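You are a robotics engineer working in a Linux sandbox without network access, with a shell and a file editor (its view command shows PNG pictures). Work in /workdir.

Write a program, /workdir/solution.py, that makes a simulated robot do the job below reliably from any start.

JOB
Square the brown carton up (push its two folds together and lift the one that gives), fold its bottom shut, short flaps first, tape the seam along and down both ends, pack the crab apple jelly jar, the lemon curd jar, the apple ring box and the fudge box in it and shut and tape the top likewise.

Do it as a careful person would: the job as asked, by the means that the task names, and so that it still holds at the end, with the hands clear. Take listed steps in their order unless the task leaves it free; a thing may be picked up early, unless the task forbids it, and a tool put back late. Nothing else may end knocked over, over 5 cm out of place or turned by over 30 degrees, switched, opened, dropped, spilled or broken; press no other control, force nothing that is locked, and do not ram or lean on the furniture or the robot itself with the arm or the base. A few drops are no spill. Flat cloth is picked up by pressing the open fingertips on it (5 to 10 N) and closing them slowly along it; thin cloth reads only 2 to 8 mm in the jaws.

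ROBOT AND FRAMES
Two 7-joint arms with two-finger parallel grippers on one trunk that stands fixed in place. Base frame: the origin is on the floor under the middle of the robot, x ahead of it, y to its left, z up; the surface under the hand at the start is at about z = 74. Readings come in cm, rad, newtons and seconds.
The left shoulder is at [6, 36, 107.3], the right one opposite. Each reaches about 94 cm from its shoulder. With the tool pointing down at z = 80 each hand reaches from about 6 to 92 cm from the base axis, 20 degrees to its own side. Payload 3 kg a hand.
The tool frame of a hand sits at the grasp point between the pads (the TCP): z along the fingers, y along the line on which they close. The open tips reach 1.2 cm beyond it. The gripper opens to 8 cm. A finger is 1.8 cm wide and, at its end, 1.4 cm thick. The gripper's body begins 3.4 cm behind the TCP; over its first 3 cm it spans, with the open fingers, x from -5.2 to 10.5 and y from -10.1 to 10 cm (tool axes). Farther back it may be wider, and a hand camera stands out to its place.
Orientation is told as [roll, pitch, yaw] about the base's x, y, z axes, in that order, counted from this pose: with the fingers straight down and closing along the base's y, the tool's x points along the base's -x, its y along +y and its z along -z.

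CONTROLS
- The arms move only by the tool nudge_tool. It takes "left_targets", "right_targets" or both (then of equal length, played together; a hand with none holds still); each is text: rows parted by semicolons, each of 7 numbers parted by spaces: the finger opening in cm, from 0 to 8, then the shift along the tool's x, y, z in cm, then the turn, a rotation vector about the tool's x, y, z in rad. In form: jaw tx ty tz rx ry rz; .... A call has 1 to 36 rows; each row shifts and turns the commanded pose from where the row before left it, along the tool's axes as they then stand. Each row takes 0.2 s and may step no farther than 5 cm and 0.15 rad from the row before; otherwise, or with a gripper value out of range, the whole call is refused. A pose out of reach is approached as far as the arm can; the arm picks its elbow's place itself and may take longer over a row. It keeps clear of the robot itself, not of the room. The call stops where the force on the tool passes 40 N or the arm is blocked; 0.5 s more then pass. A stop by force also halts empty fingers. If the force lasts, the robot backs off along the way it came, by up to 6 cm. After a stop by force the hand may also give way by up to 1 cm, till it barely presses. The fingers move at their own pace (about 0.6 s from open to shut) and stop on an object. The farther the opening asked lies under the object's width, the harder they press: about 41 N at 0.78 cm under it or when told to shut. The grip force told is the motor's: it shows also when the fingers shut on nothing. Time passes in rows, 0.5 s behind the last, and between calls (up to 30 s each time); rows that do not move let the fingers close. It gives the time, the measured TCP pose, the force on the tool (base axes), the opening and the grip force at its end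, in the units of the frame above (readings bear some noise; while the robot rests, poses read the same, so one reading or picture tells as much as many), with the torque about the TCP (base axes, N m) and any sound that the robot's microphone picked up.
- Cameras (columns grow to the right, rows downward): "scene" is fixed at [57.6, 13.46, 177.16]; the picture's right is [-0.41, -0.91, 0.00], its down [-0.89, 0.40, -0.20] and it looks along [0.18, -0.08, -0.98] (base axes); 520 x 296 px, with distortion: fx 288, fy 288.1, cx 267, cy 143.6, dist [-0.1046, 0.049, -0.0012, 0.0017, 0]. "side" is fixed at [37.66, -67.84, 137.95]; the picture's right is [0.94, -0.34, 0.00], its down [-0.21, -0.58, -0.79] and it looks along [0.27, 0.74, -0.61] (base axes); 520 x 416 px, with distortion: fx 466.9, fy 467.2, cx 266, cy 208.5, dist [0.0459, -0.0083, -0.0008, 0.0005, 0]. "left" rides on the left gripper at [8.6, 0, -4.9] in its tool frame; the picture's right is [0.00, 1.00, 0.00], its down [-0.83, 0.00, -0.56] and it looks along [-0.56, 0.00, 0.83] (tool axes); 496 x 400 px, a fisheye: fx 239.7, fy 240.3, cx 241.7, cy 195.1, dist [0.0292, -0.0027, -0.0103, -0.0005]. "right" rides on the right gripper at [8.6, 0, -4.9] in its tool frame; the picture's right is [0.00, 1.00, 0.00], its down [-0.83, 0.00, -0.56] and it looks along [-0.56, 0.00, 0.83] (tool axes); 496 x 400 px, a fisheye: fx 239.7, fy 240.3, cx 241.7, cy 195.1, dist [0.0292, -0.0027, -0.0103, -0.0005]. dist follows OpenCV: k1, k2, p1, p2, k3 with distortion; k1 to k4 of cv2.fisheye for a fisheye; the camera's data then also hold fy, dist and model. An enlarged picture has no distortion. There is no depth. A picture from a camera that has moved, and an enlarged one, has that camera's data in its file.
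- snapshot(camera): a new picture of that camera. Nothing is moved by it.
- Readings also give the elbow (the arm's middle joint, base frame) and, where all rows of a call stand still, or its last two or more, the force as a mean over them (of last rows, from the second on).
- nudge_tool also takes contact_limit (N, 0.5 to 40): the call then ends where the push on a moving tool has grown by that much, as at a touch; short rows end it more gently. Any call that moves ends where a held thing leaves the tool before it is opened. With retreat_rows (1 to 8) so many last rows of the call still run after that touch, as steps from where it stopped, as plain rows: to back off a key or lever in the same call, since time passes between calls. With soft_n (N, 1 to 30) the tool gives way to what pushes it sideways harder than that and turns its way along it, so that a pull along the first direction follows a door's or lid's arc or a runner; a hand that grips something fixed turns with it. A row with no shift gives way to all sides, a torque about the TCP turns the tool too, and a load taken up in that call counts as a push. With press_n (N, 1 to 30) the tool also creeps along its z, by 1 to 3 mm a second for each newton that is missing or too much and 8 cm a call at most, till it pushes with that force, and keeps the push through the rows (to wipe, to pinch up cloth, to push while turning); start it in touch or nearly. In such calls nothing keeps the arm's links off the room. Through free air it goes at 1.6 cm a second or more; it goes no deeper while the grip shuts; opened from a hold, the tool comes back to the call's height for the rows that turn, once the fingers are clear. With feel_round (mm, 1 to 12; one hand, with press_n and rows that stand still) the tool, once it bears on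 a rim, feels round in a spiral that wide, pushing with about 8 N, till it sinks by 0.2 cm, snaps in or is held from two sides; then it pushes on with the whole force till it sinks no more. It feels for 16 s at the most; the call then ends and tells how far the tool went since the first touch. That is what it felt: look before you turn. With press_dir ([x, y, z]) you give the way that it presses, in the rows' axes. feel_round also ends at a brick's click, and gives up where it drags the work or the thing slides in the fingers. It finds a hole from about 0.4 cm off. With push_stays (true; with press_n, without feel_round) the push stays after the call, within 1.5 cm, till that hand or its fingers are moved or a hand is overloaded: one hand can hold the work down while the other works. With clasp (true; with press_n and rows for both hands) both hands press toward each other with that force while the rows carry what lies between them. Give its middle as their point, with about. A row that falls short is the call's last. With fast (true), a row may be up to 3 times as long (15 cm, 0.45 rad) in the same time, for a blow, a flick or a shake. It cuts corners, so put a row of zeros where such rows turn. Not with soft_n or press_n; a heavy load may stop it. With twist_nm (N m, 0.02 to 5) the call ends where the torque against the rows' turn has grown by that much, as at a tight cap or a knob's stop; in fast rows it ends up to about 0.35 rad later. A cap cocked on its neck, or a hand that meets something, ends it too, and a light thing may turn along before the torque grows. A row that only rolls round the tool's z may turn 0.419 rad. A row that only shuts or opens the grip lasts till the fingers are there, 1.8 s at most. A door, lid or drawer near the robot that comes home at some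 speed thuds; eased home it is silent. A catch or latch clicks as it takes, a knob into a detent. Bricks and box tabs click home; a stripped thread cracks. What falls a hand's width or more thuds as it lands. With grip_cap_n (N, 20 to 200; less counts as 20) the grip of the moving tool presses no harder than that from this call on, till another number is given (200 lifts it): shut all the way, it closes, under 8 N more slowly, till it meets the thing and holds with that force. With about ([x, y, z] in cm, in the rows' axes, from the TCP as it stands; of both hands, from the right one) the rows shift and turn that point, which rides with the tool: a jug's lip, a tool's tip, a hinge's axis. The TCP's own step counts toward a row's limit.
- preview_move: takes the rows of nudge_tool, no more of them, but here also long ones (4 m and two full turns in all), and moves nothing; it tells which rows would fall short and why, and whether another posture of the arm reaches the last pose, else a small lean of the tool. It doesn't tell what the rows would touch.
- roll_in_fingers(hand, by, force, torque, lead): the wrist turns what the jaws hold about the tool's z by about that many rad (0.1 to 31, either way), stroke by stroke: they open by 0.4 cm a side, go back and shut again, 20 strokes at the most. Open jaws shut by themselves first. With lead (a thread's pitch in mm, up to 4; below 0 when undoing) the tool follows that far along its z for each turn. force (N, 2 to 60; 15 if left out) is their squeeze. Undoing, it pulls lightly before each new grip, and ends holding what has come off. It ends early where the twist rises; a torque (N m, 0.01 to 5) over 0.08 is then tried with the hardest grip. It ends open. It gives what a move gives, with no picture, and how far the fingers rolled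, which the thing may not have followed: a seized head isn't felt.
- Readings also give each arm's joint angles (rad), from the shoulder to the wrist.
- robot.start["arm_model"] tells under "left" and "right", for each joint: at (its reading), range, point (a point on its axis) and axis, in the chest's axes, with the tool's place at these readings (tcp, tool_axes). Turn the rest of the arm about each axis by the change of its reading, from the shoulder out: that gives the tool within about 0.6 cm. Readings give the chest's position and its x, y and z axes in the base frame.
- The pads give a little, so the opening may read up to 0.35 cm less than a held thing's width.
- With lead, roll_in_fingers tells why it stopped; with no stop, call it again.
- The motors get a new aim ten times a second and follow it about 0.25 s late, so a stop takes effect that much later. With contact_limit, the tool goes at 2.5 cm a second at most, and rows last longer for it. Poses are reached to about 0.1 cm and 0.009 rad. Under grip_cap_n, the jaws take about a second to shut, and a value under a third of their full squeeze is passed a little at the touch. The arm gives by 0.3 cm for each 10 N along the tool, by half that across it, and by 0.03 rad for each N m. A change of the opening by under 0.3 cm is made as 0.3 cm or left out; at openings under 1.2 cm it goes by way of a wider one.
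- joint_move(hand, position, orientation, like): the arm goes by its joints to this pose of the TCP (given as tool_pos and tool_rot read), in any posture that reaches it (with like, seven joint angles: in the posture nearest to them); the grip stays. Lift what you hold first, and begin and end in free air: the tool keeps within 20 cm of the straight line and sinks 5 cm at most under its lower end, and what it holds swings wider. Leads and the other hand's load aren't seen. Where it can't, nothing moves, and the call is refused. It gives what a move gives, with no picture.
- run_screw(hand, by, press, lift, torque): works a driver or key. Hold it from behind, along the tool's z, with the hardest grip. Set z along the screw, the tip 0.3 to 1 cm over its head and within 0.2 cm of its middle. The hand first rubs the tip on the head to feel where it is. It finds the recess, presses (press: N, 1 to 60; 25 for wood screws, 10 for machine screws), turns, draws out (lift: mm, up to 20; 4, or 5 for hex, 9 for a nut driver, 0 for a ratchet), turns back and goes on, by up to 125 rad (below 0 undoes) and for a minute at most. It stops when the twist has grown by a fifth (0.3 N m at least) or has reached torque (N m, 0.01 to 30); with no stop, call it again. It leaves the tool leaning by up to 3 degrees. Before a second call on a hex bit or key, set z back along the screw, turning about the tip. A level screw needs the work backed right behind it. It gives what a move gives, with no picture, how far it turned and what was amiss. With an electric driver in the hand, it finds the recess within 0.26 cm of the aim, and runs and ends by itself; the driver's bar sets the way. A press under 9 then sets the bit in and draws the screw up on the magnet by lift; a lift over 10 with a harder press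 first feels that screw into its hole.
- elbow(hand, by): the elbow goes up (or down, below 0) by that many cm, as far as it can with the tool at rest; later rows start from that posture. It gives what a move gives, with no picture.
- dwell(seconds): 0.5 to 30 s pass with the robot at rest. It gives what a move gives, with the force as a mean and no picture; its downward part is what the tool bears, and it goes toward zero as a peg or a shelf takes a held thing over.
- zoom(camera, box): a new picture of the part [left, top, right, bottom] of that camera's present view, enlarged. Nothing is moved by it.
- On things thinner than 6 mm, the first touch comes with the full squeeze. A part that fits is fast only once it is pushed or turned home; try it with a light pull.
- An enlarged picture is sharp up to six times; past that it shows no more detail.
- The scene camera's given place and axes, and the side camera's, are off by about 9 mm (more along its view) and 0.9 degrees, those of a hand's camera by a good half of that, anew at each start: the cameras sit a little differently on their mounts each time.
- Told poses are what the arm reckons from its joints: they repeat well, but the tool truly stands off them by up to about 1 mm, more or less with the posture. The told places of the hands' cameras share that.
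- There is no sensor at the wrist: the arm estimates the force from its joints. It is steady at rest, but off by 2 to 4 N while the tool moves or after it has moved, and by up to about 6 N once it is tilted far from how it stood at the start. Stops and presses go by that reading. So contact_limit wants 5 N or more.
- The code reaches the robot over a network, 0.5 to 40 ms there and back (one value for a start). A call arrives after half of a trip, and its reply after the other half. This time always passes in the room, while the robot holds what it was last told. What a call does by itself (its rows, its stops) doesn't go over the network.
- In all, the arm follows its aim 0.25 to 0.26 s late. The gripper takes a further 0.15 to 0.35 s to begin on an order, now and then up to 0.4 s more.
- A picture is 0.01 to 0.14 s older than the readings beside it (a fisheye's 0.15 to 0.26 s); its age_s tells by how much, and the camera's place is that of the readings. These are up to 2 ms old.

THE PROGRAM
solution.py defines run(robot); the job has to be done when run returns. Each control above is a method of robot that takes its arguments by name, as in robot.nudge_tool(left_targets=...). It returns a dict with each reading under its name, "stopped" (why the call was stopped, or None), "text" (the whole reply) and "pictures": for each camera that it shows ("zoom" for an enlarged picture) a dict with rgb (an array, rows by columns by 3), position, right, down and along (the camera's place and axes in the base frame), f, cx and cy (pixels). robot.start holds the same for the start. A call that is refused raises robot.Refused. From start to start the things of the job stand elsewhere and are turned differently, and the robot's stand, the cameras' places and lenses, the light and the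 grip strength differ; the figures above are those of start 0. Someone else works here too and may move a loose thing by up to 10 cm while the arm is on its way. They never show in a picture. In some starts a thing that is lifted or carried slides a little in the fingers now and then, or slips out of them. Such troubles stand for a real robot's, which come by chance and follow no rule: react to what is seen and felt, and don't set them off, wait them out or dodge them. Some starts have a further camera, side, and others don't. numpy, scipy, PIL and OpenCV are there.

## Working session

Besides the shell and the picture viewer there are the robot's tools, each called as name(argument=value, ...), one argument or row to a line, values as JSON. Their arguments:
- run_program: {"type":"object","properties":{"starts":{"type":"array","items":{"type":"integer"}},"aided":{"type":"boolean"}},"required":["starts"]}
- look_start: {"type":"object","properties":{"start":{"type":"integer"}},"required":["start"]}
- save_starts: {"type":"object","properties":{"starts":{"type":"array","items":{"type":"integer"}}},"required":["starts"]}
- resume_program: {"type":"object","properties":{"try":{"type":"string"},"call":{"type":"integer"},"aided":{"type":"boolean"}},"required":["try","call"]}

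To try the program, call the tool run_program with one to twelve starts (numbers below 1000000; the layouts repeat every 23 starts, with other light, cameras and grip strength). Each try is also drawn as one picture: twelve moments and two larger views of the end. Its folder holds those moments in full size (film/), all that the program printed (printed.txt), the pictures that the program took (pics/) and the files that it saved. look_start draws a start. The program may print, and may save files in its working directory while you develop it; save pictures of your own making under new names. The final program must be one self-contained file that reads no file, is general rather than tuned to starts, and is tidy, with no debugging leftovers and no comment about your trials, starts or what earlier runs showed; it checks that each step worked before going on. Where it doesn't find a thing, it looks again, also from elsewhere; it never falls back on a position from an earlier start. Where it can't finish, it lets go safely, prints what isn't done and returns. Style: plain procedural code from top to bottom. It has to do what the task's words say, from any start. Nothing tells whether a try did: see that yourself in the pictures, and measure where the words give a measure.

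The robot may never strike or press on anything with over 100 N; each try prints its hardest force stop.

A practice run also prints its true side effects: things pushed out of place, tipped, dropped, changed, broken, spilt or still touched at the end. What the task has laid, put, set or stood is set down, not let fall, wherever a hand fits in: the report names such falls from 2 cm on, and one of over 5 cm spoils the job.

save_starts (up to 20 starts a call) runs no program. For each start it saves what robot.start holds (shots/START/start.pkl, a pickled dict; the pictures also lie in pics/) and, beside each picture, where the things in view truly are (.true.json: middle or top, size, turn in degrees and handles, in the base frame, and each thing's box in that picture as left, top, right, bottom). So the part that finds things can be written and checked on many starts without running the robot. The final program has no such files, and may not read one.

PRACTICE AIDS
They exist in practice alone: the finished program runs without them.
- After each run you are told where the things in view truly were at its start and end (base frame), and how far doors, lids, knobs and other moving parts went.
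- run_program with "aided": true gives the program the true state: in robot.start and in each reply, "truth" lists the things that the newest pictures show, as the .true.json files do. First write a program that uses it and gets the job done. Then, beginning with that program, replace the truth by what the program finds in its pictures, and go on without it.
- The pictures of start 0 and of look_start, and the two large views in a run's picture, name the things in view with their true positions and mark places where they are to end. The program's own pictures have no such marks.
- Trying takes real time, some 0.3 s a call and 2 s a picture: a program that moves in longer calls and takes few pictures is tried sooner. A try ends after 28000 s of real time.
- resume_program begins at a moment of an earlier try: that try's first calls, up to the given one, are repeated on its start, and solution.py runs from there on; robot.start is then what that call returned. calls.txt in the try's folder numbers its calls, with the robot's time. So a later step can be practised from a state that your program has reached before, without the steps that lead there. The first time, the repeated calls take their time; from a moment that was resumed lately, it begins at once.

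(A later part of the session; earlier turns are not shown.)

```bash
cd /workdir; mkdir -p work; cat > work/montage.py <<'E'
import pickle,numpy as np,cv2,sys
from PIL import Image
def load(s): return pickle.load(open(f'/workdir/shots/{s}/start.pkl','rb'))
for part,rng in enumerate([range(0,12),range(12,23)]):
    ims=[]
    for s in rng:
        d=load(s); im=d['pictures']['scene']['rgb'].copy()
        im=cv2.resize(im,(520,296))
        cv2.putText(im,str(s),(5,20),0,0.7,(255,0,0),2); ims.append(im)
    while len(ims)%3: ims.append(np.zeros_like(ims[0]))
    Image.fromarray(np.vstack([np.hstack(ims[i:i+3]) for i in range(0,len(ims),3)])).save(f'/workdir/work/scene_m{part}.png')
E
python3 work/montage.py
python3 - <<'E'
import json,pickle,glob
for s in range(23):
    d=pickle.load(open(f'/workdir/shots/{s}/start.pkl','rb'))
    T={}
    for f in glob.glob(f'/workdir/shots/{s}/pics/*.true.json'):
        for t in json.load(open(f))['things']: T[t['name']]=t
    print('==',s,list(d['pictures']),d['left_tool_pos'],d['right_tool_pos'],d['chest position'], d['pictures']['scene']['position'], d['pictures']['scene']['rgb'].shape)
    for n,t in T.items():
        if 'flap' in n: continue
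        print('   ',n,{k:v for k,v in t.items() if k not in('name','box','moves','shut_open','tilt')})
E
```

```text
== 0 ['scene', 'right', 'left', 'side'] [51.55, 24.85, 104.21] [61.21, -17.81, 104.39] [0.0, -0.0, 107.31] [ 57.6   13.46 177.16] (296, 520, 3)
    crab apple jelly jar {'centre': [55.9, 22.4, 77.1], 'size': [5.0, 5.0, 6.2], 'yaw': -130.0, 'foot_top_z': [74.0, 80.2]}
    brown carton inside {'top': [68.8, 12.5, 81.8], 'size': [19.8, 13.8], 'yaw': -90.0}
    lemon curd jar {'centre': [70.3, -16.9, 77.1], 'size': [5.0, 5.0, 6.2], 'yaw': 107.0, 'foot_top_z': [74.0, 80.2]}
    apple ring box {'centre': [77.2, 29.0, 77.0], 'size': [7.5, 4.0, 6.0], 'yaw': 180.0, 'foot_top_z': [74.0, 80.0]}
    fudge box {'centre': [67.6, -27.2, 76.0], 'size': [7.0, 4.5, 4.0], 'yaw': -27.0, 'foot_top_z': [74.0, 78.0]}
    brown carton back wall {'centre': [73.0, -2.5, 75.1], 'axis': [-1.0, 0.0, 0.0], 'pivot': [73.0, -13.0, 74.9], 'now': 178.0}
    brown carton left wall {'centre': [73.0, 15.5, 74.8], 'axis': [-1.0, 0.0, 0.0], 'pivot': [73.0, 8.0, 74.9], 'now': 2.0}
    red tape gun {'centre': [72.9, 43.8, 76.9], 'size': [30.7, 12.5, 5.8], 'yaw': 0.0, 'foot_top_z': [74.0, 79.8], 'handles': [[63.5, 42.1, 76.9]]}
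== 1 ['scene', 'right', 'left', 'side'] [59.68, 20.7, 99.83] [58.9, -20.84, 102.54] [-0.01, -0.0, 107.31] [ 64.84 -56.72 150.34] (296, 520, 3)
    brown carton {'centre': [70.0, 3.7, 74.2], 'size': [21.0, 9.6, 0.4], 'yaw': -77.0, 'foot_top_z': [74.0, 74.3]}
    crab apple jelly jar {'centre': [73.1, 24.5, 77.1], 'size': [5.0, 5.0, 6.2], 'yaw': -38.0, 'foot_top_z': [74.0, 80.2]}
    brown carton inside {'top': [65.9, 2.7, 81.8], 'size': [19.8, 13.8], 'yaw': -77.0}
    lemon curd jar {'centre': [84.3, -23.4, 77.1], 'size': [5.0, 5.0, 6.2], 'yaw': 99.0, 'foot_top_z': [74.0, 80.2]}
    apple ring box {'centre': [90.6, 13.6, 77.0], 'size': [7.5, 4.0, 6.0], 'yaw': -57.0, 'foot_top_z': [74.0, 80.0]}
    fudge box {'centre': [76.0, -29.7, 76.0], 'size': [7.0, 4.5, 4.0], 'yaw': -94.0, 'foot_top_z': [74.0, 78.0]}
    brown carton left wall {'centre': [69.3, 6.6, 74.8], 'axis': [-0.97, -0.23, 0.0], 'pivot': [71.0, -0.7, 74.9], 'now': 2.0}
    brown carton back wall {'centre': [73.4, -10.9, 75.1], 'axis': [-0.97, -0.23, 0.0], 'pivot': [75.8, -21.1, 74.9], 'now': 178.0}
    red tape gun {'centre': [84.6, 40.8, 76.9], 'size': [30.7, 12.5, 5.8], 'yaw': 5.0, 'foot_top_z': [74.0, 79.8], 'handles': [[75.4, 38.2, 76.9]]}
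== 2 ['scene', 'right', 'left', 'side'] [56.94, 15.74, 100.33] [48.13, -26.43, 100.43] [0.01, -0.01, 107.31] [ 53.01 -72.9  145.15] (296, 520, 3)
    brown carton {'centre': [68.2, 1.3, 74.2], 'size': [21.0, 9.6, 0.4], 'yaw': -89.0, 'foot_top_z': [74.0, 74.3]}
    crab apple jelly jar {'centre': [66.5, 19.1, 77.1], 'size': [5.0, 5.0, 6.2], 'yaw': 17.0, 'foot_top_z': [74.0, 80.2]}
    brown carton inside {'top': [64.0, 1.2, 81.8], 'size': [19.8, 13.8], 'yaw': -89.0}
    lemon curd jar {'centre': [60.1, -30.5, 77.1], 'size': [5.0, 5.0, 6.2], 'yaw': 2.0, 'foot_top_z': [74.0, 80.2]}
    apple ring box {'centre': [80.1, 22.2, 77.0], 'size': [7.5, 4.0, 6.0], 'yaw': 148.0, 'foot_top_z': [74.0, 80.0]}
    fudge box {'centre': [68.5, -36.3, 76.0], 'size': [7.0, 4.5, 4.0], 'yaw': -151.0, 'foot_top_z': [74.0, 78.0]}
    brown carton left wall {'centre': [68.1, 4.3, 74.8], 'axis': [-1.0, -0.02, 0.0], 'pivot': [68.3, -3.2, 74.9], 'now': 2.0}
    brown carton back wall {'centre': [68.4, -13.7, 75.1], 'axis': [-1.0, -0.02, 0.0], 'pivot': [68.6, -24.2, 74.9], 'now': 178.0}
    red tape gun {'centre': [72.2, 37.7, 76.9], 'size': [30.7, 12.5, 5.8], 'yaw': -1.0, 'foot_top_z': [74.0, 79.8], 'handles': [[62.8, 36.1, 76.9]]}
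== 3 ['scene', 'right', 'left', 'side'] [58.56, 21.81, 102.66] [52.15, -20.92, 100.29] [0.0, -0.0, 107.31] [ 68.07  53.64 157.51] (296, 520, 3)
    brown carton {'centre': [69.4, 0.6, 74.2], 'size': [21.0, 9.6, 0.4], 'yaw': -80.0, 'foot_top_z': [74.0, 74.3]}
    crab apple jelly jar {'centre': [64.4, 20.7, 77.1], 'size': [5.0, 5.0, 6.2], 'yaw': -54.0, 'foot_top_z': [74.0, 80.2]}
    brown carton inside {'top': [65.2, -0.1, 81.8], 'size': [19.8, 13.8], 'yaw': -80.0}
    lemon curd jar {'centre': [57.2, -19.0, 77.1], 'size': [5.0, 5.0, 6.2], 'yaw': -113.0, 'foot_top_z': [74.0, 80.2]}
    apple ring box {'centre': [90.8, 7.8, 77.0], 'size': [7.5, 4.0, 6.0], 'yaw': -140.0, 'foot_top_z': [74.0, 80.0]}
    fudge box {'centre': [77.3, -34.1, 76.0], 'size': [7.0, 4.5, 4.0], 'yaw': 75.0, 'foot_top_z': [74.0, 78.0]}
    brown carton back wall {'centre': [71.8, -14.2, 75.1], 'axis': [-0.99, -0.17, 0.0], 'pivot': [73.6, -24.5, 74.9], 'now': 178.0}
    brown carton right wall {'centre': [72.3, -17.2, 74.4], 'axis': [-0.99, -0.17, 0.0], 'pivot': [71.1, -9.8, 74.3], 'now': 2.0}
    brown carton left wall {'centre': [68.9, 3.6, 74.8], 'axis': [-0.99, -0.17, 0.0], 'pivot': [70.1, -3.8, 74.9], 'now': 2.0}
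    red tape gun {'centre': [76.1, 36.6, 76.9], 'size': [30.7, 12.5, 5.8], 'yaw': -2.0, 'foot_top_z': [74.0, 79.8], 'handles': [[66.6, 35.3, 76.9]]}
== 4 ['scene', 'right', 'left', 'side'] [56.64, 27.83, 104.03] [60.4, -21.01, 108.9] [-0.01, -0.01, 107.3] [ 56.03  65.93 145.47] (296, 520, 3)
    brown carton {'centre': [73.0, 7.5, 74.2], 'size': [21.0, 9.6, 0.4], 'yaw': -90.0, 'foot_top_z': [74.0, 74.3]}
    crab apple jelly jar {'centre': [62.3, 26.0, 77.1], 'size': [5.0, 5.0, 6.2], 'yaw': -99.0, 'foot_top_z': [74.0, 80.2]}
    brown carton inside {'top': [68.8, 7.5, 81.8], 'size': [19.8, 13.8], 'yaw': -90.0}
    lemon curd jar {'centre': [77.6, -30.7, 77.1], 'size': [5.0, 5.0, 6.2], 'yaw': 172.0, 'foot_top_z': [74.0, 80.2]}
    apple ring box {'centre': [74.1, 24.9, 77.0], 'size': [7.5, 4.0, 6.0], 'yaw': 61.0, 'foot_top_z': [74.0, 80.0]}
    fudge box {'centre': [72.2, -22.8, 76.0], 'size': [7.0, 4.5, 4.0], 'yaw': 150.0, 'foot_top_z': [74.0, 78.0]}
    red tape gun {'centre': [72.9, 38.8, 76.9], 'size': [30.7, 12.5, 5.8], 'yaw': 0.0, 'foot_top_z': [74.0, 79.8], 'handles': [[63.5, 37.1, 76.9]]}
    brown carton left wall {'centre': [73.0, 10.5, 74.8], 'axis': [-1.0, 0.0, 0.0], 'pivot': [73.0, 3.0, 74.9], 'now': 2.0}
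    brown carton right wall {'centre': [73.0, -10.6, 74.4], 'axis': [-1.0, 0.0, 0.0], 'pivot': [73.0, -3.0, 74.3], 'now': 2.0}
    brown carton back wall {'centre': [73.0, -7.5, 75.1], 'axis': [-1.0, 0.0, 0.0], 'pivot': [73.0, -18.0, 74.9], 'now': 178.0}
== 5 ['scene', 'right', 'left', 'side'] [54.59, 19.76, 106.11] [46.51, -32.54, 105.52] [0.01, 0.0, 107.31] [ 45.69 -69.08 155.28] (296, 520, 3)
    brown carton {'centre': [72.9, -4.6, 74.2], 'size': [21.0, 9.6, 0.4], 'yaw': -102.0, 'foot_top_z': [74.0, 74.3]}
    crab apple jelly jar {'centre': [57.1, 5.3, 77.1], 'size': [5.0, 5.0, 6.2], 'yaw': -129.0, 'foot_top_z': [74.0, 80.2]}
    brown carton inside {'top': [68.8, -3.7, 81.8], 'size': [19.8, 13.8], 'yaw': -102.0}
    lemon curd jar {'centre': [59.3, -34.1, 77.1], 'size': [5.0, 5.0, 6.2], 'yaw': -142.0, 'foot_top_z': [74.0, 80.2]}
    apple ring box {'centre': [69.9, 14.6, 77.0], 'size': [7.5, 4.0, 6.0], 'yaw': -57.0, 'foot_top_z': [74.0, 80.0]}
    fudge box {'centre': [67.7, -44.7, 76.0], 'size': [7.0, 4.5, 4.0], 'yaw': 44.0, 'foot_top_z': [74.0, 78.0]}
    brown carton back wall {'centre': [69.7, -19.3, 75.1], 'axis': [-0.98, 0.21, 0.0], 'pivot': [67.4, -29.5, 74.9], 'now': 178.0}
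    red tape gun {'centre': [79.5, 31.4, 76.9], 'size': [30.7, 12.5, 5.8], 'yaw': 15.0, 'foot_top_z': [74.0, 79.8], 'handles': [[70.9, 27.3, 76.9]]}
    brown carton left wall {'centre': [73.5, -1.7, 74.8], 'axis': [-0.98, 0.21, 0.0], 'pivot': [71.9, -9.0, 74.9], 'now': 2.0}
== 6 ['scene', 'right', 'left', 'side'] [50.89, 32.01, 105.65] [50.51, -15.12, 101.66] [-0.0, -0.02, 107.3] [ -3.03  84.63 159.69] (296, 520, 3)
    crab apple jelly jar {'centre': [53.3, 22.6, 77.1], 'size': [5.0, 5.0, 6.2], 'yaw': -68.0, 'foot_top_z': [74.0, 80.2]}
    brown carton inside {'top': [69.0, 16.4, 81.8], 'size': [19.8, 13.8], 'yaw': -83.0}
    lemon curd jar {'centre': [61.5, -12.8, 77.1], 'size': [5.0, 5.0, 6.2], 'yaw': -172.0, 'foot_top_z': [74.0, 80.2]}
    apple ring box {'centre': [65.3, 38.0, 77.0], 'size': [7.5, 4.0, 6.0], 'yaw': 84.0, 'foot_top_z': [74.0, 80.0]}
    fudge box {'centre': [72.8, -14.9, 76.0], 'size': [7.0, 4.5, 4.0], 'yaw': -88.0, 'foot_top_z': [74.0, 78.0]}
    brown carton right wall {'centre': [75.2, -1.0, 74.4], 'axis': [-0.99, -0.12, 0.0], 'pivot': [74.3, 6.5, 74.3], 'now': 2.0}
    brown carton left wall {'centre': [72.8, 19.9, 74.8], 'axis': [-0.99, -0.12, 0.0], 'pivot': [73.7, 12.4, 74.9], 'now': 2.0}
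    brown carton back wall {'centre': [74.9, 2.0, 75.1], 'axis': [-0.99, -0.12, 0.0], 'pivot': [76.1, -8.4, 74.9], 'now': 178.0}
== 7 ['scene', 'right', 'left', 'side'] [64.09, 18.11, 105.91] [52.17, -23.86, 103.48] [-0.01, -0.01, 107.31] [  54.43 -108.2   165.91] (296, 520, 3)
    brown carton {'centre': [71.0, 1.1, 74.2], 'size': [21.0, 9.6, 0.4], 'yaw': -80.0, 'foot_top_z': [74.0, 74.3]}
    crab apple jelly jar {'centre': [59.2, 18.9, 77.1], 'size': [5.0, 5.0, 6.2], 'yaw': -79.0, 'foot_top_z': [74.0, 80.2]}
    brown carton inside {'top': [66.9, 0.3, 81.8], 'size': [19.8, 13.8], 'yaw': -80.0}
    lemon curd jar {'centre': [84.0, -28.2, 77.1], 'size': [5.0, 5.0, 6.2], 'yaw': 51.0, 'foot_top_z': [74.0, 80.2]}
    apple ring box {'centre': [69.8, 17.9, 77.0], 'size': [7.5, 4.0, 6.0], 'yaw': 44.0, 'foot_top_z': [74.0, 80.0]}
    fudge box {'centre': [71.9, -42.3, 76.0], 'size': [7.0, 4.5, 4.0], 'yaw': 120.0, 'foot_top_z': [74.0, 78.0]}
    brown carton left wall {'centre': [70.5, 4.0, 74.8], 'axis': [-0.99, -0.17, 0.0], 'pivot': [71.8, -3.4, 74.9], 'now': 2.0}
    red tape gun {'centre': [77.0, 35.1, 76.9], 'size': [30.7, 12.5, 5.8], 'yaw': -22.0, 'foot_top_z': [74.0, 79.8], 'handles': [[67.7, 37.0, 76.9]]}
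    brown carton back wall {'centre': [73.6, -13.7, 75.1], 'axis': [-0.99, -0.17, 0.0], 'pivot': [75.4, -24.0, 74.9], 'now': 178.0}
    brown carton right wall {'centre': [74.1, -16.7, 74.4], 'axis': [-0.99, -0.17, 0.0], 'pivot': [72.8, -9.3, 74.3], 'now': 2.0}
== 8 ['scene', 'right', 'left', 'side'] [48.45, 29.05, 100.66] [64.98, -21.3, 104.75] [-0.02, 0.01, 107.31] [ 81.34 -62.59 156.66] (296, 520, 3)
    crab apple jelly jar {'centre': [65.0, 28.1, 77.1], 'size': [5.0, 5.0, 6.2], 'yaw': -50.0, 'foot_top_z': [74.0, 80.2]}
    brown carton inside {'top': [68.2, 6.5, 81.8], 'size': [19.8, 13.8], 'yaw': -89.0}
    lemon curd jar {'centre': [72.6, -29.3, 77.1], 'size': [5.0, 5.0, 6.2], 'yaw': -41.0, 'foot_top_z': [74.0, 80.2]}
    apple ring box {'centre': [90.3, 26.2, 77.0], 'size': [7.5, 4.0, 6.0], 'yaw': 1.0, 'foot_top_z': [74.0, 80.0]}
    fudge box {'centre': [89.9, -23.3, 76.0], 'size': [7.0, 4.5, 4.0], 'yaw': 60.0, 'foot_top_z': [74.0, 78.0]}
    brown carton back wall {'centre': [72.6, -8.4, 75.1], 'axis': [-1.0, -0.01, 0.0], 'pivot': [72.7, -18.9, 74.9], 'now': 178.0}
    red tape gun {'centre': [75.5, 41.2, 76.9], 'size': [30.7, 12.5, 5.8], 'yaw': -2.0, 'foot_top_z': [74.0, 79.8], 'handles': [[66.1, 39.9, 76.9]]}
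    brown carton left wall {'centre': [72.4, 9.6, 74.8], 'axis': [-1.0, -0.01, 0.0], 'pivot': [72.5, 2.1, 74.9], 'now': 2.0}
== 9 ['scene', 'right', 'left', 'side'] [60.24, 28.54, 108.14] [49.69, -21.83, 99.67] [-0.0, 0.0, 107.29] [ 73.36  75.9  132.66] (296, 520, 3)
    brown carton {'centre': [68.4, 6.2, 74.2], 'size': [21.0, 9.6, 0.4], 'yaw': -87.0, 'foot_top_z': [74.0, 74.3]}
    crab apple jelly jar {'centre': [72.7, 26.3, 77.1], 'size': [5.0, 5.0, 6.2], 'yaw': 41.0, 'foot_top_z': [74.0, 80.2]}
    brown carton inside {'top': [64.2, 6.0, 81.8], 'size': [19.8, 13.8], 'yaw': -87.0}
    lemon curd jar {'centre': [61.5, -22.2, 77.1], 'size': [5.0, 5.0, 6.2], 'yaw': 28.0, 'foot_top_z': [74.0, 80.2]}
    apple ring box {'centre': [58.9, 24.0, 77.0], 'size': [7.5, 4.0, 6.0], 'yaw': -86.0, 'foot_top_z': [74.0, 80.0]}
    fudge box {'centre': [73.7, -23.4, 76.0], 'size': [7.0, 4.5, 4.0], 'yaw': 1.0, 'foot_top_z': [74.0, 78.0]}
    brown carton right wall {'centre': [69.4, -11.8, 74.4], 'axis': [-1.0, -0.05, 0.0], 'pivot': [69.0, -4.3, 74.3], 'now': 2.0}
    brown carton back wall {'centre': [69.2, -8.8, 75.1], 'axis': [-1.0, -0.05, 0.0], 'pivot': [69.8, -19.3, 74.9], 'now': 178.0}
    red tape gun {'centre': [75.6, 43.4, 76.9], 'size': [30.7, 12.5, 5.8], 'yaw': 8.0, 'foot_top_z': [74.0, 79.8], 'handles': [[66.6, 40.4, 76.9]]}
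    brown carton left wall {'centre': [68.2, 9.2, 74.8], 'axis': [-1.0, -0.05, 0.0], 'pivot': [68.6, 1.7, 74.9], 'now': 2.0}
== 10 ['scene', 'right', 'left', 'side'] [46.68, 23.14, 104.78] [46.66, -24.48, 107.66] [-0.0, 0.01, 107.31] [ 59.99 -78.22 146.72] (296, 520, 3)
    brown carton {'centre': [67.3, 1.0, 74.2], 'size': [21.0, 9.6, 0.4], 'yaw': -77.0, 'foot_top_z': [74.0, 74.3]}
    crab apple jelly jar {'centre': [64.2, 31.7, 77.1], 'size': [5.0, 5.0, 6.2], 'yaw': 142.0, 'foot_top_z': [74.0, 80.2]}
    brown carton inside {'top': [63.2, 0.1, 81.8], 'size': [19.8, 13.8], 'yaw': -77.0}
    lemon curd jar {'centre': [60.4, -31.9, 77.1], 'size': [5.0, 5.0, 6.2], 'yaw': 33.0, 'foot_top_z': [74.0, 80.2]}
    apple ring box {'centre': [91.9, 22.9, 77.0], 'size': [7.5, 4.0, 6.0], 'yaw': 94.0, 'foot_top_z': [74.0, 80.0]}
    fudge box {'centre': [79.2, -31.5, 76.0], 'size': [7.0, 4.5, 4.0], 'yaw': -68.0, 'foot_top_z': [74.0, 78.0]}
    brown carton left wall {'centre': [66.6, 4.0, 74.8], 'axis': [-0.97, -0.23, 0.0], 'pivot': [68.3, -3.4, 74.9], 'now': 2.0}
    brown carton back wall {'centre': [70.7, -13.6, 75.1], 'axis': [-0.97, -0.23, 0.0], 'pivot': [73.1, -23.8, 74.9], 'now': 178.0}
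    brown carton right wall {'centre': [71.4, -16.5, 74.4], 'axis': [-0.97, -0.23, 0.0], 'pivot': [69.7, -9.2, 74.3], 'now': 2.0}
== 11 ['scene', 'right', 'left', 'side'] [57.68, 15.0, 102.77] [45.72, -34.01, 103.15] [0.01, -0.01, 107.3] [ 50.87 -79.85 145.24] (296, 520, 3)
    brown carton {'centre': [72.7, -8.6, 74.2], 'size': [21.0, 9.6, 0.4], 'yaw': -88.0, 'foot_top_z': [74.0, 74.3]}
    crab apple jelly jar {'centre': [60.7, 6.5, 77.1], 'size': [5.0, 5.0, 6.2], 'yaw': 118.0, 'foot_top_z': [74.0, 80.2]}
    brown carton inside {'top': [68.5, -8.8, 81.8], 'size': [19.8, 13.8], 'yaw': -88.0}
    lemon curd jar {'centre': [63.8, -41.0, 77.1], 'size': [5.0, 5.0, 6.2], 'yaw': -127.0, 'foot_top_z': [74.0, 80.2]}
    apple ring box {'centre': [85.8, 15.0, 77.0], 'size': [7.5, 4.0, 6.0], 'yaw': 17.0, 'foot_top_z': [74.0, 80.0]}
    fudge box {'centre': [83.4, -40.4, 76.0], 'size': [7.0, 4.5, 4.0], 'yaw': -100.0, 'foot_top_z': [74.0, 78.0]}
    red tape gun {'centre': [77.9, 28.8, 76.9], 'size': [30.7, 12.5, 5.8], 'yaw': 0.0, 'foot_top_z': [74.0, 79.8], 'handles': [[68.5, 27.1, 76.9]]}
    brown carton left wall {'centre': [72.6, -5.6, 74.8], 'axis': [-1.0, -0.04, 0.0], 'pivot': [72.9, -13.1, 74.9], 'now': 2.0}
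    brown carton right wall {'centre': [73.4, -26.6, 74.4], 'axis': [-1.0, -0.04, 0.0], 'pivot': [73.1, -19.1, 74.3], 'now': 2.0}
    brown carton back wall {'centre': [73.3, -23.6, 75.1], 'axis': [-1.0, -0.04, 0.0], 'pivot': [73.7, -34.1, 74.9], 'now': 178.0}
== 12 ['scene', 'right', 'left', 'side'] [65.97, 22.43, 104.11] [51.01, -27.07, 108.27] [0.01, -0.01, 107.31] [ 77.39 -52.07 157.45] (296, 520, 3)
    brown carton {'centre': [67.4, 3.3, 74.2], 'size': [21.0, 9.6, 0.4], 'yaw': -83.0, 'foot_top_z': [74.0, 74.3]}
    crab apple jelly jar {'centre': [75.8, 23.5, 77.1], 'size': [5.0, 5.0, 6.2], 'yaw': 23.0, 'foot_top_z': [74.0, 80.2]}
    brown carton inside {'top': [63.2, 2.8, 81.8], 'size': [19.8, 13.8], 'yaw': -83.0}
    lemon curd jar {'centre': [65.5, -27.2, 77.1], 'size': [5.0, 5.0, 6.2], 'yaw': -123.0, 'foot_top_z': [74.0, 80.2]}
    apple ring box {'centre': [87.3, 23.4, 77.0], 'size': [7.5, 4.0, 6.0], 'yaw': -167.0, 'foot_top_z': [74.0, 80.0]}
    fudge box {'centre': [75.0, -30.3, 76.0], 'size': [7.0, 4.5, 4.0], 'yaw': -118.0, 'foot_top_z': [74.0, 78.0]}
    brown carton left wall {'centre': [67.0, 6.3, 74.8], 'axis': [-0.99, -0.13, 0.0], 'pivot': [68.0, -1.2, 74.9], 'now': 2.0}
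    red tape gun {'centre': [82.5, 38.7, 76.9], 'size': [30.7, 12.5, 5.8], 'yaw': -4.0, 'foot_top_z': [74.0, 79.8], 'handles': [[73.1, 37.6, 76.9]]}
    brown carton back wall {'centre': [69.3, -11.6, 75.1], 'axis': [-0.99, -0.13, 0.0], 'pivot': [70.6, -22.0, 74.9], 'now': 178.0}
== 13 ['scene', 'right', 'left', 'side'] [57.71, 36.23, 100.17] [59.61, -19.46, 104.28] [-0.01, 0.0, 107.3] [ 96.48  73.85 141.69] (296, 520, 3)
    brown carton {'centre': [73.0, 17.5, 74.2], 'size': [21.0, 9.6, 0.4], 'yaw': -90.0, 'foot_top_z': [74.0, 74.3]}
    crab apple jelly jar {'centre': [83.2, 37.4, 77.1], 'size': [5.0, 5.0, 6.2], 'yaw': 87.0, 'foot_top_z': [74.0, 80.2]}
    brown carton inside {'top': [68.8, 17.5, 81.8], 'size': [19.8, 13.8], 'yaw': -90.0}
    lemon curd jar {'centre': [64.6, -24.9, 77.1], 'size': [5.0, 5.0, 6.2], 'yaw': 71.0, 'foot_top_z': [74.0, 80.2]}
    apple ring box {'centre': [65.7, 35.6, 77.0], 'size': [7.5, 4.0, 6.0], 'yaw': -43.0, 'foot_top_z': [74.0, 80.0]}
    fudge box {'centre': [79.5, -18.8, 76.0], 'size': [7.0, 4.5, 4.0], 'yaw': 10.0, 'foot_top_z': [74.0, 78.0]}
    red tape gun {'centre': [72.9, 48.8, 76.9], 'size': [30.7, 12.5, 5.8], 'yaw': 0.0, 'foot_top_z': [74.0, 79.8], 'handles': [[63.5, 47.1, 76.9]]}
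    brown carton left wall {'centre': [73.0, 20.5, 74.8], 'axis': [-1.0, 0.0, 0.0], 'pivot': [73.0, 13.0, 74.9], 'now': 2.0}
    brown carton back wall {'centre': [73.0, 2.5, 75.1], 'axis': [-1.0, 0.0, 0.0], 'pivot': [73.0, -8.0, 74.9], 'now': 178.0}
== 14 ['scene', 'right', 'left', 'side'] [48.84, 21.66, 100.67] [57.42, -21.88, 106.71] [0.01, 0.0, 107.29] [ 46.98  56.47 157.37] (296, 520, 3)
    brown carton {'centre': [68.2, 9.7, 74.2], 'size': [21.0, 9.6, 0.4], 'yaw': -92.0, 'foot_top_z': [74.0, 74.3]}
    crab apple jelly jar {'centre': [61.6, 25.5, 77.1], 'size': [5.0, 5.0, 6.2], 'yaw': -126.0, 'foot_top_z': [74.0, 80.2]}
    brown carton inside {'top': [64.0, 9.8, 81.8], 'size': [19.8, 13.8], 'yaw': -92.0}
    lemon curd jar {'centre': [62.1, -27.3, 77.1], 'size': [5.0, 5.0, 6.2], 'yaw': 160.0, 'foot_top_z': [74.0, 80.2]}
    apple ring box {'centre': [74.7, 27.7, 77.0], 'size': [7.5, 4.0, 6.0], 'yaw': 25.0, 'foot_top_z': [74.0, 80.0]}
    fudge box {'centre': [73.3, -29.7, 76.0], 'size': [7.0, 4.5, 4.0], 'yaw': 82.0, 'foot_top_z': [74.0, 78.0]}
    brown carton left wall {'centre': [68.3, 12.7, 74.8], 'axis': [-1.0, 0.04, 0.0], 'pivot': [68.0, 5.2, 74.9], 'now': 2.0}
    brown carton right wall {'centre': [67.5, -8.3, 74.4], 'axis': [-1.0, 0.04, 0.0], 'pivot': [67.8, -0.8, 74.3], 'now': 2.0}
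    brown carton back wall {'centre': [67.6, -5.3, 75.1], 'axis': [-1.0, 0.04, 0.0], 'pivot': [67.3, -15.8, 74.9], 'now': 178.0}
== 15 ['scene', 'right', 'left', 'side'] [45.88, 25.48, 105.97] [53.79, -22.52, 105.59] [0.01, 0.01, 107.31] [ 69.25  70.33 141.26] (296, 520, 3)
    brown carton {'centre': [67.4, 5.2, 74.2], 'size': [21.0, 9.6, 0.4], 'yaw': -89.0, 'foot_top_z': [74.0, 74.3]}
    crab apple jelly jar {'centre': [67.2, 23.6, 77.1], 'size': [5.0, 5.0, 6.2], 'yaw': 135.0, 'foot_top_z': [74.0, 80.2]}
    brown carton inside {'top': [63.2, 5.1, 81.8], 'size': [19.8, 13.8], 'yaw': -89.0}
    lemon curd jar {'centre': [65.3, -22.9, 77.1], 'size': [5.0, 5.0, 6.2], 'yaw': 74.0, 'foot_top_z': [74.0, 80.2]}
    apple ring box {'centre': [80.9, 26.3, 77.0], 'size': [7.5, 4.0, 6.0], 'yaw': 2.0, 'foot_top_z': [74.0, 80.0]}
    fudge box {'centre': [68.0, -36.1, 76.0], 'size': [7.0, 4.5, 4.0], 'yaw': -109.0, 'foot_top_z': [74.0, 78.0]}
    brown carton back wall {'centre': [67.7, -9.8, 75.1], 'axis': [-1.0, -0.02, 0.0], 'pivot': [67.9, -20.3, 74.9], 'now': 178.0}
    brown carton left wall {'centre': [67.4, 8.2, 74.8], 'axis': [-1.0, -0.02, 0.0], 'pivot': [67.5, 0.7, 74.9], 'now': 2.0}
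    red tape gun {'centre': [71.1, 41.5, 76.9], 'size': [30.7, 12.5, 5.8], 'yaw': -9.0, 'foot_top_z': [74.0, 79.8], 'handles': [[61.6, 41.2, 76.9]]}
== 16 ['scene', 'right', 'left', 'side'] [45.24, 32.44, 105.19] [54.65, -13.86, 102.74] [-0.0, 0.01, 107.3] [ 67.65  77.21 151.23] (296, 520, 3)
    crab apple jelly jar {'centre': [57.6, 35.2, 77.1], 'size': [5.0, 5.0, 6.2], 'yaw': -92.0, 'foot_top_z': [74.0, 80.2]}
    brown carton inside {'top': [68.8, 18.7, 81.8], 'size': [19.8, 13.8], 'yaw': -109.0}
    lemon curd jar {'centre': [61.9, -27.1, 77.1], 'size': [5.0, 5.0, 6.2], 'yaw': 164.0, 'foot_top_z': [74.0, 80.2]}
    apple ring box {'centre': [81.4, 39.5, 77.0], 'size': [7.5, 4.0, 6.0], 'yaw': 0.0, 'foot_top_z': [74.0, 80.0]}
    fudge box {'centre': [65.3, -13.3, 76.0], 'size': [7.0, 4.5, 4.0], 'yaw': 13.0, 'foot_top_z': [74.0, 78.0]}
    brown carton right wall {'centre': [66.9, 0.3, 74.4], 'axis': [-0.95, 0.33, 0.0], 'pivot': [69.4, 7.4, 74.3], 'now': 2.0}
    brown carton back wall {'centre': [67.9, 3.2, 75.1], 'axis': [-0.95, 0.33, 0.0], 'pivot': [64.5, -6.8, 74.9], 'now': 178.0}
    brown carton left wall {'centre': [73.8, 20.2, 74.8], 'axis': [-0.95, 0.33, 0.0], 'pivot': [71.3, 13.1, 74.9], 'now': 2.0}
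== 17 ['scene', 'right', 'left', 'side'] [62.69, 23.65, 102.43] [46.98, -24.43, 108.3] [-0.01, 0.01, 107.3] [ 81.17  47.03 158.17] (296, 520, 3)
    brown carton {'centre': [73.6, -3.1, 74.2], 'size': [21.0, 9.6, 0.4], 'yaw': -78.0, 'foot_top_z': [74.0, 74.3]}
    crab apple jelly jar {'centre': [84.1, 19.4, 77.1], 'size': [5.0, 5.0, 6.2], 'yaw': 17.0, 'foot_top_z': [74.0, 80.2]}
    brown carton inside {'top': [69.5, -4.0, 81.8], 'size': [19.8, 13.8], 'yaw': -78.0}
    lemon curd jar {'centre': [74.6, -34.7, 77.1], 'size': [5.0, 5.0, 6.2], 'yaw': -68.0, 'foot_top_z': [74.0, 80.2]}
    apple ring box {'centre': [74.2, 24.0, 77.0], 'size': [7.5, 4.0, 6.0], 'yaw': 2.0, 'foot_top_z': [74.0, 80.0]}
    fudge box {'centre': [91.4, -31.1, 76.0], 'size': [7.0, 4.5, 4.0], 'yaw': -41.0, 'foot_top_z': [74.0, 78.0]}
    red tape gun {'centre': [80.0, 37.3, 76.9], 'size': [30.7, 12.5, 5.8], 'yaw': -3.0, 'foot_top_z': [74.0, 79.8], 'handles': [[70.6, 35.9, 76.9]]}
    brown carton left wall {'centre': [73.0, -0.2, 74.8], 'axis': [-0.98, -0.21, 0.0], 'pivot': [74.6, -7.5, 74.9], 'now': 2.0}
== 18 ['scene', 'right', 'left', 'side'] [63.62, 20.86, 98.73] [52.25, -29.68, 102.06] [-0.01, 0.0, 107.29] [ 76.33  69.65 141.44] (296, 520, 3)
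    brown carton {'centre': [73.7, 0.3, 74.2], 'size': [21.0, 9.6, 0.4], 'yaw': -86.0, 'foot_top_z': [74.0, 74.3]}
    crab apple jelly jar {'centre': [63.0, 21.3, 77.1], 'size': [5.0, 5.0, 6.2], 'yaw': -60.0, 'foot_top_z': [74.0, 80.2]}
    brown carton inside {'top': [69.5, 0.1, 81.8], 'size': [19.8, 13.8], 'yaw': -86.0}
    lemon curd jar {'centre': [59.1, -29.9, 77.1], 'size': [5.0, 5.0, 6.2], 'yaw': 22.0, 'foot_top_z': [74.0, 80.2]}
    apple ring box {'centre': [74.6, 18.6, 77.0], 'size': [7.5, 4.0, 6.0], 'yaw': 43.0, 'foot_top_z': [74.0, 80.0]}
    fudge box {'centre': [71.5, -30.1, 76.0], 'size': [7.0, 4.5, 4.0], 'yaw': 120.0, 'foot_top_z': [74.0, 78.0]}
    brown carton left wall {'centre': [73.5, 3.4, 74.8], 'axis': [-1.0, -0.07, 0.0], 'pivot': [74.0, -4.1, 74.9], 'now': 2.0}
    red tape gun {'centre': [77.8, 38.0, 76.9], 'size': [30.7, 12.5, 5.8], 'yaw': -15.0, 'foot_top_z': [74.0, 79.8], 'handles': [[68.3, 38.7, 76.9]]}
    brown carton right wall {'centre': [74.9, -17.6, 74.4], 'axis': [-1.0, -0.07, 0.0], 'pivot': [74.4, -10.1, 74.3], 'now': 2.0}
    brown carton back wall {'centre': [74.7, -14.6, 75.1], 'axis': [-1.0, -0.07, 0.0], 'pivot': [75.4, -25.1, 74.9], 'now': 178.0}
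== 19 ['scene', 'right', 'left', 'side'] [57.73, 27.06, 100.13] [57.21, -25.5, 99.53] [-0.0, 0.0, 107.29] [ 87.64 -54.79 155.43] (296, 520, 3)
    brown carton {'centre': [73.0, 7.5, 74.2], 'size': [21.0, 9.6, 0.4], 'yaw': -90.0, 'foot_top_z': [74.0, 74.3]}
    crab apple jelly jar {'centre': [56.5, 19.7, 77.1], 'size': [5.0, 5.0, 6.2], 'yaw': 68.0, 'foot_top_z': [74.0, 80.2]}
    brown carton inside {'top': [68.8, 7.5, 81.8], 'size': [19.8, 13.8], 'yaw': -90.0}
    lemon curd jar {'centre': [60.6, -26.9, 77.1], 'size': [5.0, 5.0, 6.2], 'yaw': -67.0, 'foot_top_z': [74.0, 80.2]}
    apple ring box {'centre': [79.4, 26.6, 77.0], 'size': [7.5, 4.0, 6.0], 'yaw': -119.0, 'foot_top_z': [74.0, 80.0]}
    fudge box {'centre': [72.1, -30.3, 76.0], 'size': [7.0, 4.5, 4.0], 'yaw': -144.0, 'foot_top_z': [74.0, 78.0]}
    red tape gun {'centre': [72.9, 38.8, 76.9], 'size': [30.7, 12.5, 5.8], 'yaw': 0.0, 'foot_top_z': [74.0, 79.8], 'handles': [[63.5, 37.1, 76.9]]}
    brown carton left wall {'centre': [73.0, 10.5, 74.8], 'axis': [-1.0, 0.0, 0.0], 'pivot': [73.0, 3.0, 74.9], 'now': 2.0}
    brown carton back wall {'centre': [73.0, -7.5, 75.1], 'axis': [-1.0, 0.0, 0.0], 'pivot': [73.0, -18.0, 74.9], 'now': 178.0}
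== 20 ['scene', 'right', 'left', 'side'] [56.83, 34.15, 100.23] [58.6, -14.3, 101.43] [-0.01, 0.01, 107.31] [ 33.37 -91.67 164.68] (296, 520, 3)
    brown carton {'centre': [64.9, 7.7, 74.2], 'size': [21.0, 9.6, 0.4], 'yaw': -92.0, 'foot_top_z': [74.0, 74.3]}
    crab apple jelly jar {'centre': [60.5, 26.0, 77.1], 'size': [5.0, 5.0, 6.2], 'yaw': -101.0, 'foot_top_z': [74.0, 80.2]}
    brown carton inside {'top': [60.6, 7.8, 81.8], 'size': [19.8, 13.8], 'yaw': -92.0}
    lemon curd jar {'centre': [68.3, -21.3, 77.1], 'size': [5.0, 5.0, 6.2], 'yaw': 118.0, 'foot_top_z': [74.0, 80.2]}
    apple ring box {'centre': [81.8, 26.7, 77.0], 'size': [7.5, 4.0, 6.0], 'yaw': -143.0, 'foot_top_z': [74.0, 80.0]}
    fudge box {'centre': [79.1, -28.1, 76.0], 'size': [7.0, 4.5, 4.0], 'yaw': -11.0, 'foot_top_z': [74.0, 78.0]}
    brown carton back wall {'centre': [64.5, -7.3, 75.1], 'axis': [-1.0, 0.03, 0.0], 'pivot': [64.2, -17.8, 74.9], 'now': 178.0}
    brown carton left wall {'centre': [64.9, 10.7, 74.8], 'axis': [-1.0, 0.03, 0.0], 'pivot': [64.7, 3.2, 74.9], 'now': 2.0}
    red tape gun {'centre': [82.3, 41.6, 76.9], 'size': [30.7, 12.5, 5.8], 'yaw': -2.0, 'foot_top_z': [74.0, 79.8], 'handles': [[72.8, 40.3, 76.9]]}
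== 21 ['scene', 'right', 'left', 'side'] [49.75, 19.44, 108.44] [62.4, -28.33, 102.68] [-0.01, 0.01, 107.31] [ 70.57  72.37 149.66] (296, 520, 3)
    crab apple jelly jar {'centre': [62.6, 26.8, 77.1], 'size': [5.0, 5.0, 6.2], 'yaw': -55.0, 'foot_top_z': [74.0, 80.2]}
    brown carton inside {'top': [66.0, 6.9, 81.8], 'size': [19.8, 13.8], 'yaw': -95.0}
    lemon curd jar {'centre': [72.3, -21.7, 77.1], 'size': [5.0, 5.0, 6.2], 'yaw': -8.0, 'foot_top_z': [74.0, 80.2]}
    apple ring box {'centre': [72.0, 23.1, 77.0], 'size': [7.5, 4.0, 6.0], 'yaw': 6.0, 'foot_top_z': [74.0, 80.0]}
    fudge box {'centre': [85.0, -29.6, 76.0], 'size': [7.0, 4.5, 4.0], 'yaw': 177.0, 'foot_top_z': [74.0, 78.0]}
    brown carton right wall {'centre': [68.7, -11.4, 74.4], 'axis': [-1.0, 0.08, 0.0], 'pivot': [69.4, -3.9, 74.3], 'now': 2.0}
    brown carton back wall {'centre': [69.0, -8.4, 75.1], 'axis': [-1.0, 0.08, 0.0], 'pivot': [68.1, -18.8, 74.9], 'now': 178.0}
    brown carton left wall {'centre': [70.5, 9.6, 74.8], 'axis': [-1.0, 0.08, 0.0], 'pivot': [69.9, 2.1, 74.9], 'now': 2.0}
== 22 ['scene', 'right', 'left', 'side'] [50.55, 34.12, 99.79] [67.65, -14.86, 101.81] [0.01, 0.0, 107.32] [ 92.03  60.78 156.59] (296, 520, 3)
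    crab apple jelly jar {'centre': [57.2, 34.7, 77.1], 'size': [5.0, 5.0, 6.2], 'yaw': 160.0, 'foot_top_z': [74.0, 80.2]}
    brown carton inside {'top': [68.6, 14.8, 81.8], 'size': [19.8, 13.8], 'yaw': -99.0}
    lemon curd jar {'centre': [72.6, -26.5, 77.1], 'size': [5.0, 5.0, 6.2], 'yaw': 94.0, 'foot_top_z': [74.0, 80.2]}
    apple ring box {'centre': [82.2, 33.9, 77.0], 'size': [7.5, 4.0, 6.0], 'yaw': -105.0, 'foot_top_z': [74.0, 80.0]}
    fudge box {'centre': [71.4, -15.9, 76.0], 'size': [7.0, 4.5, 4.0], 'yaw': 156.0, 'foot_top_z': [74.0, 78.0]}
    brown carton right wall {'centre': [69.9, -3.7, 74.4], 'axis': [-0.99, 0.16, 0.0], 'pivot': [71.1, 3.8, 74.3], 'now': 2.0}
    brown carton back wall {'centre': [70.4, -0.7, 75.1], 'axis': [-0.99, 0.16, 0.0], 'pivot': [68.7, -11.0, 74.9], 'now': 178.0}
    brown carton left wall {'centre': [73.2, 17.1, 74.8], 'axis': [-0.99, 0.16, 0.0], 'pivot': [72.0, 9.7, 74.9], 'now': 2.0}
    red tape gun {'centre': [79.1, 50.7, 76.9], 'size': [30.7, 12.5, 5.8], 'yaw': 8.0, 'foot_top_z': [74.0, 79.8], 'handles': [[70.1, 47.6, 76.9]]}
```

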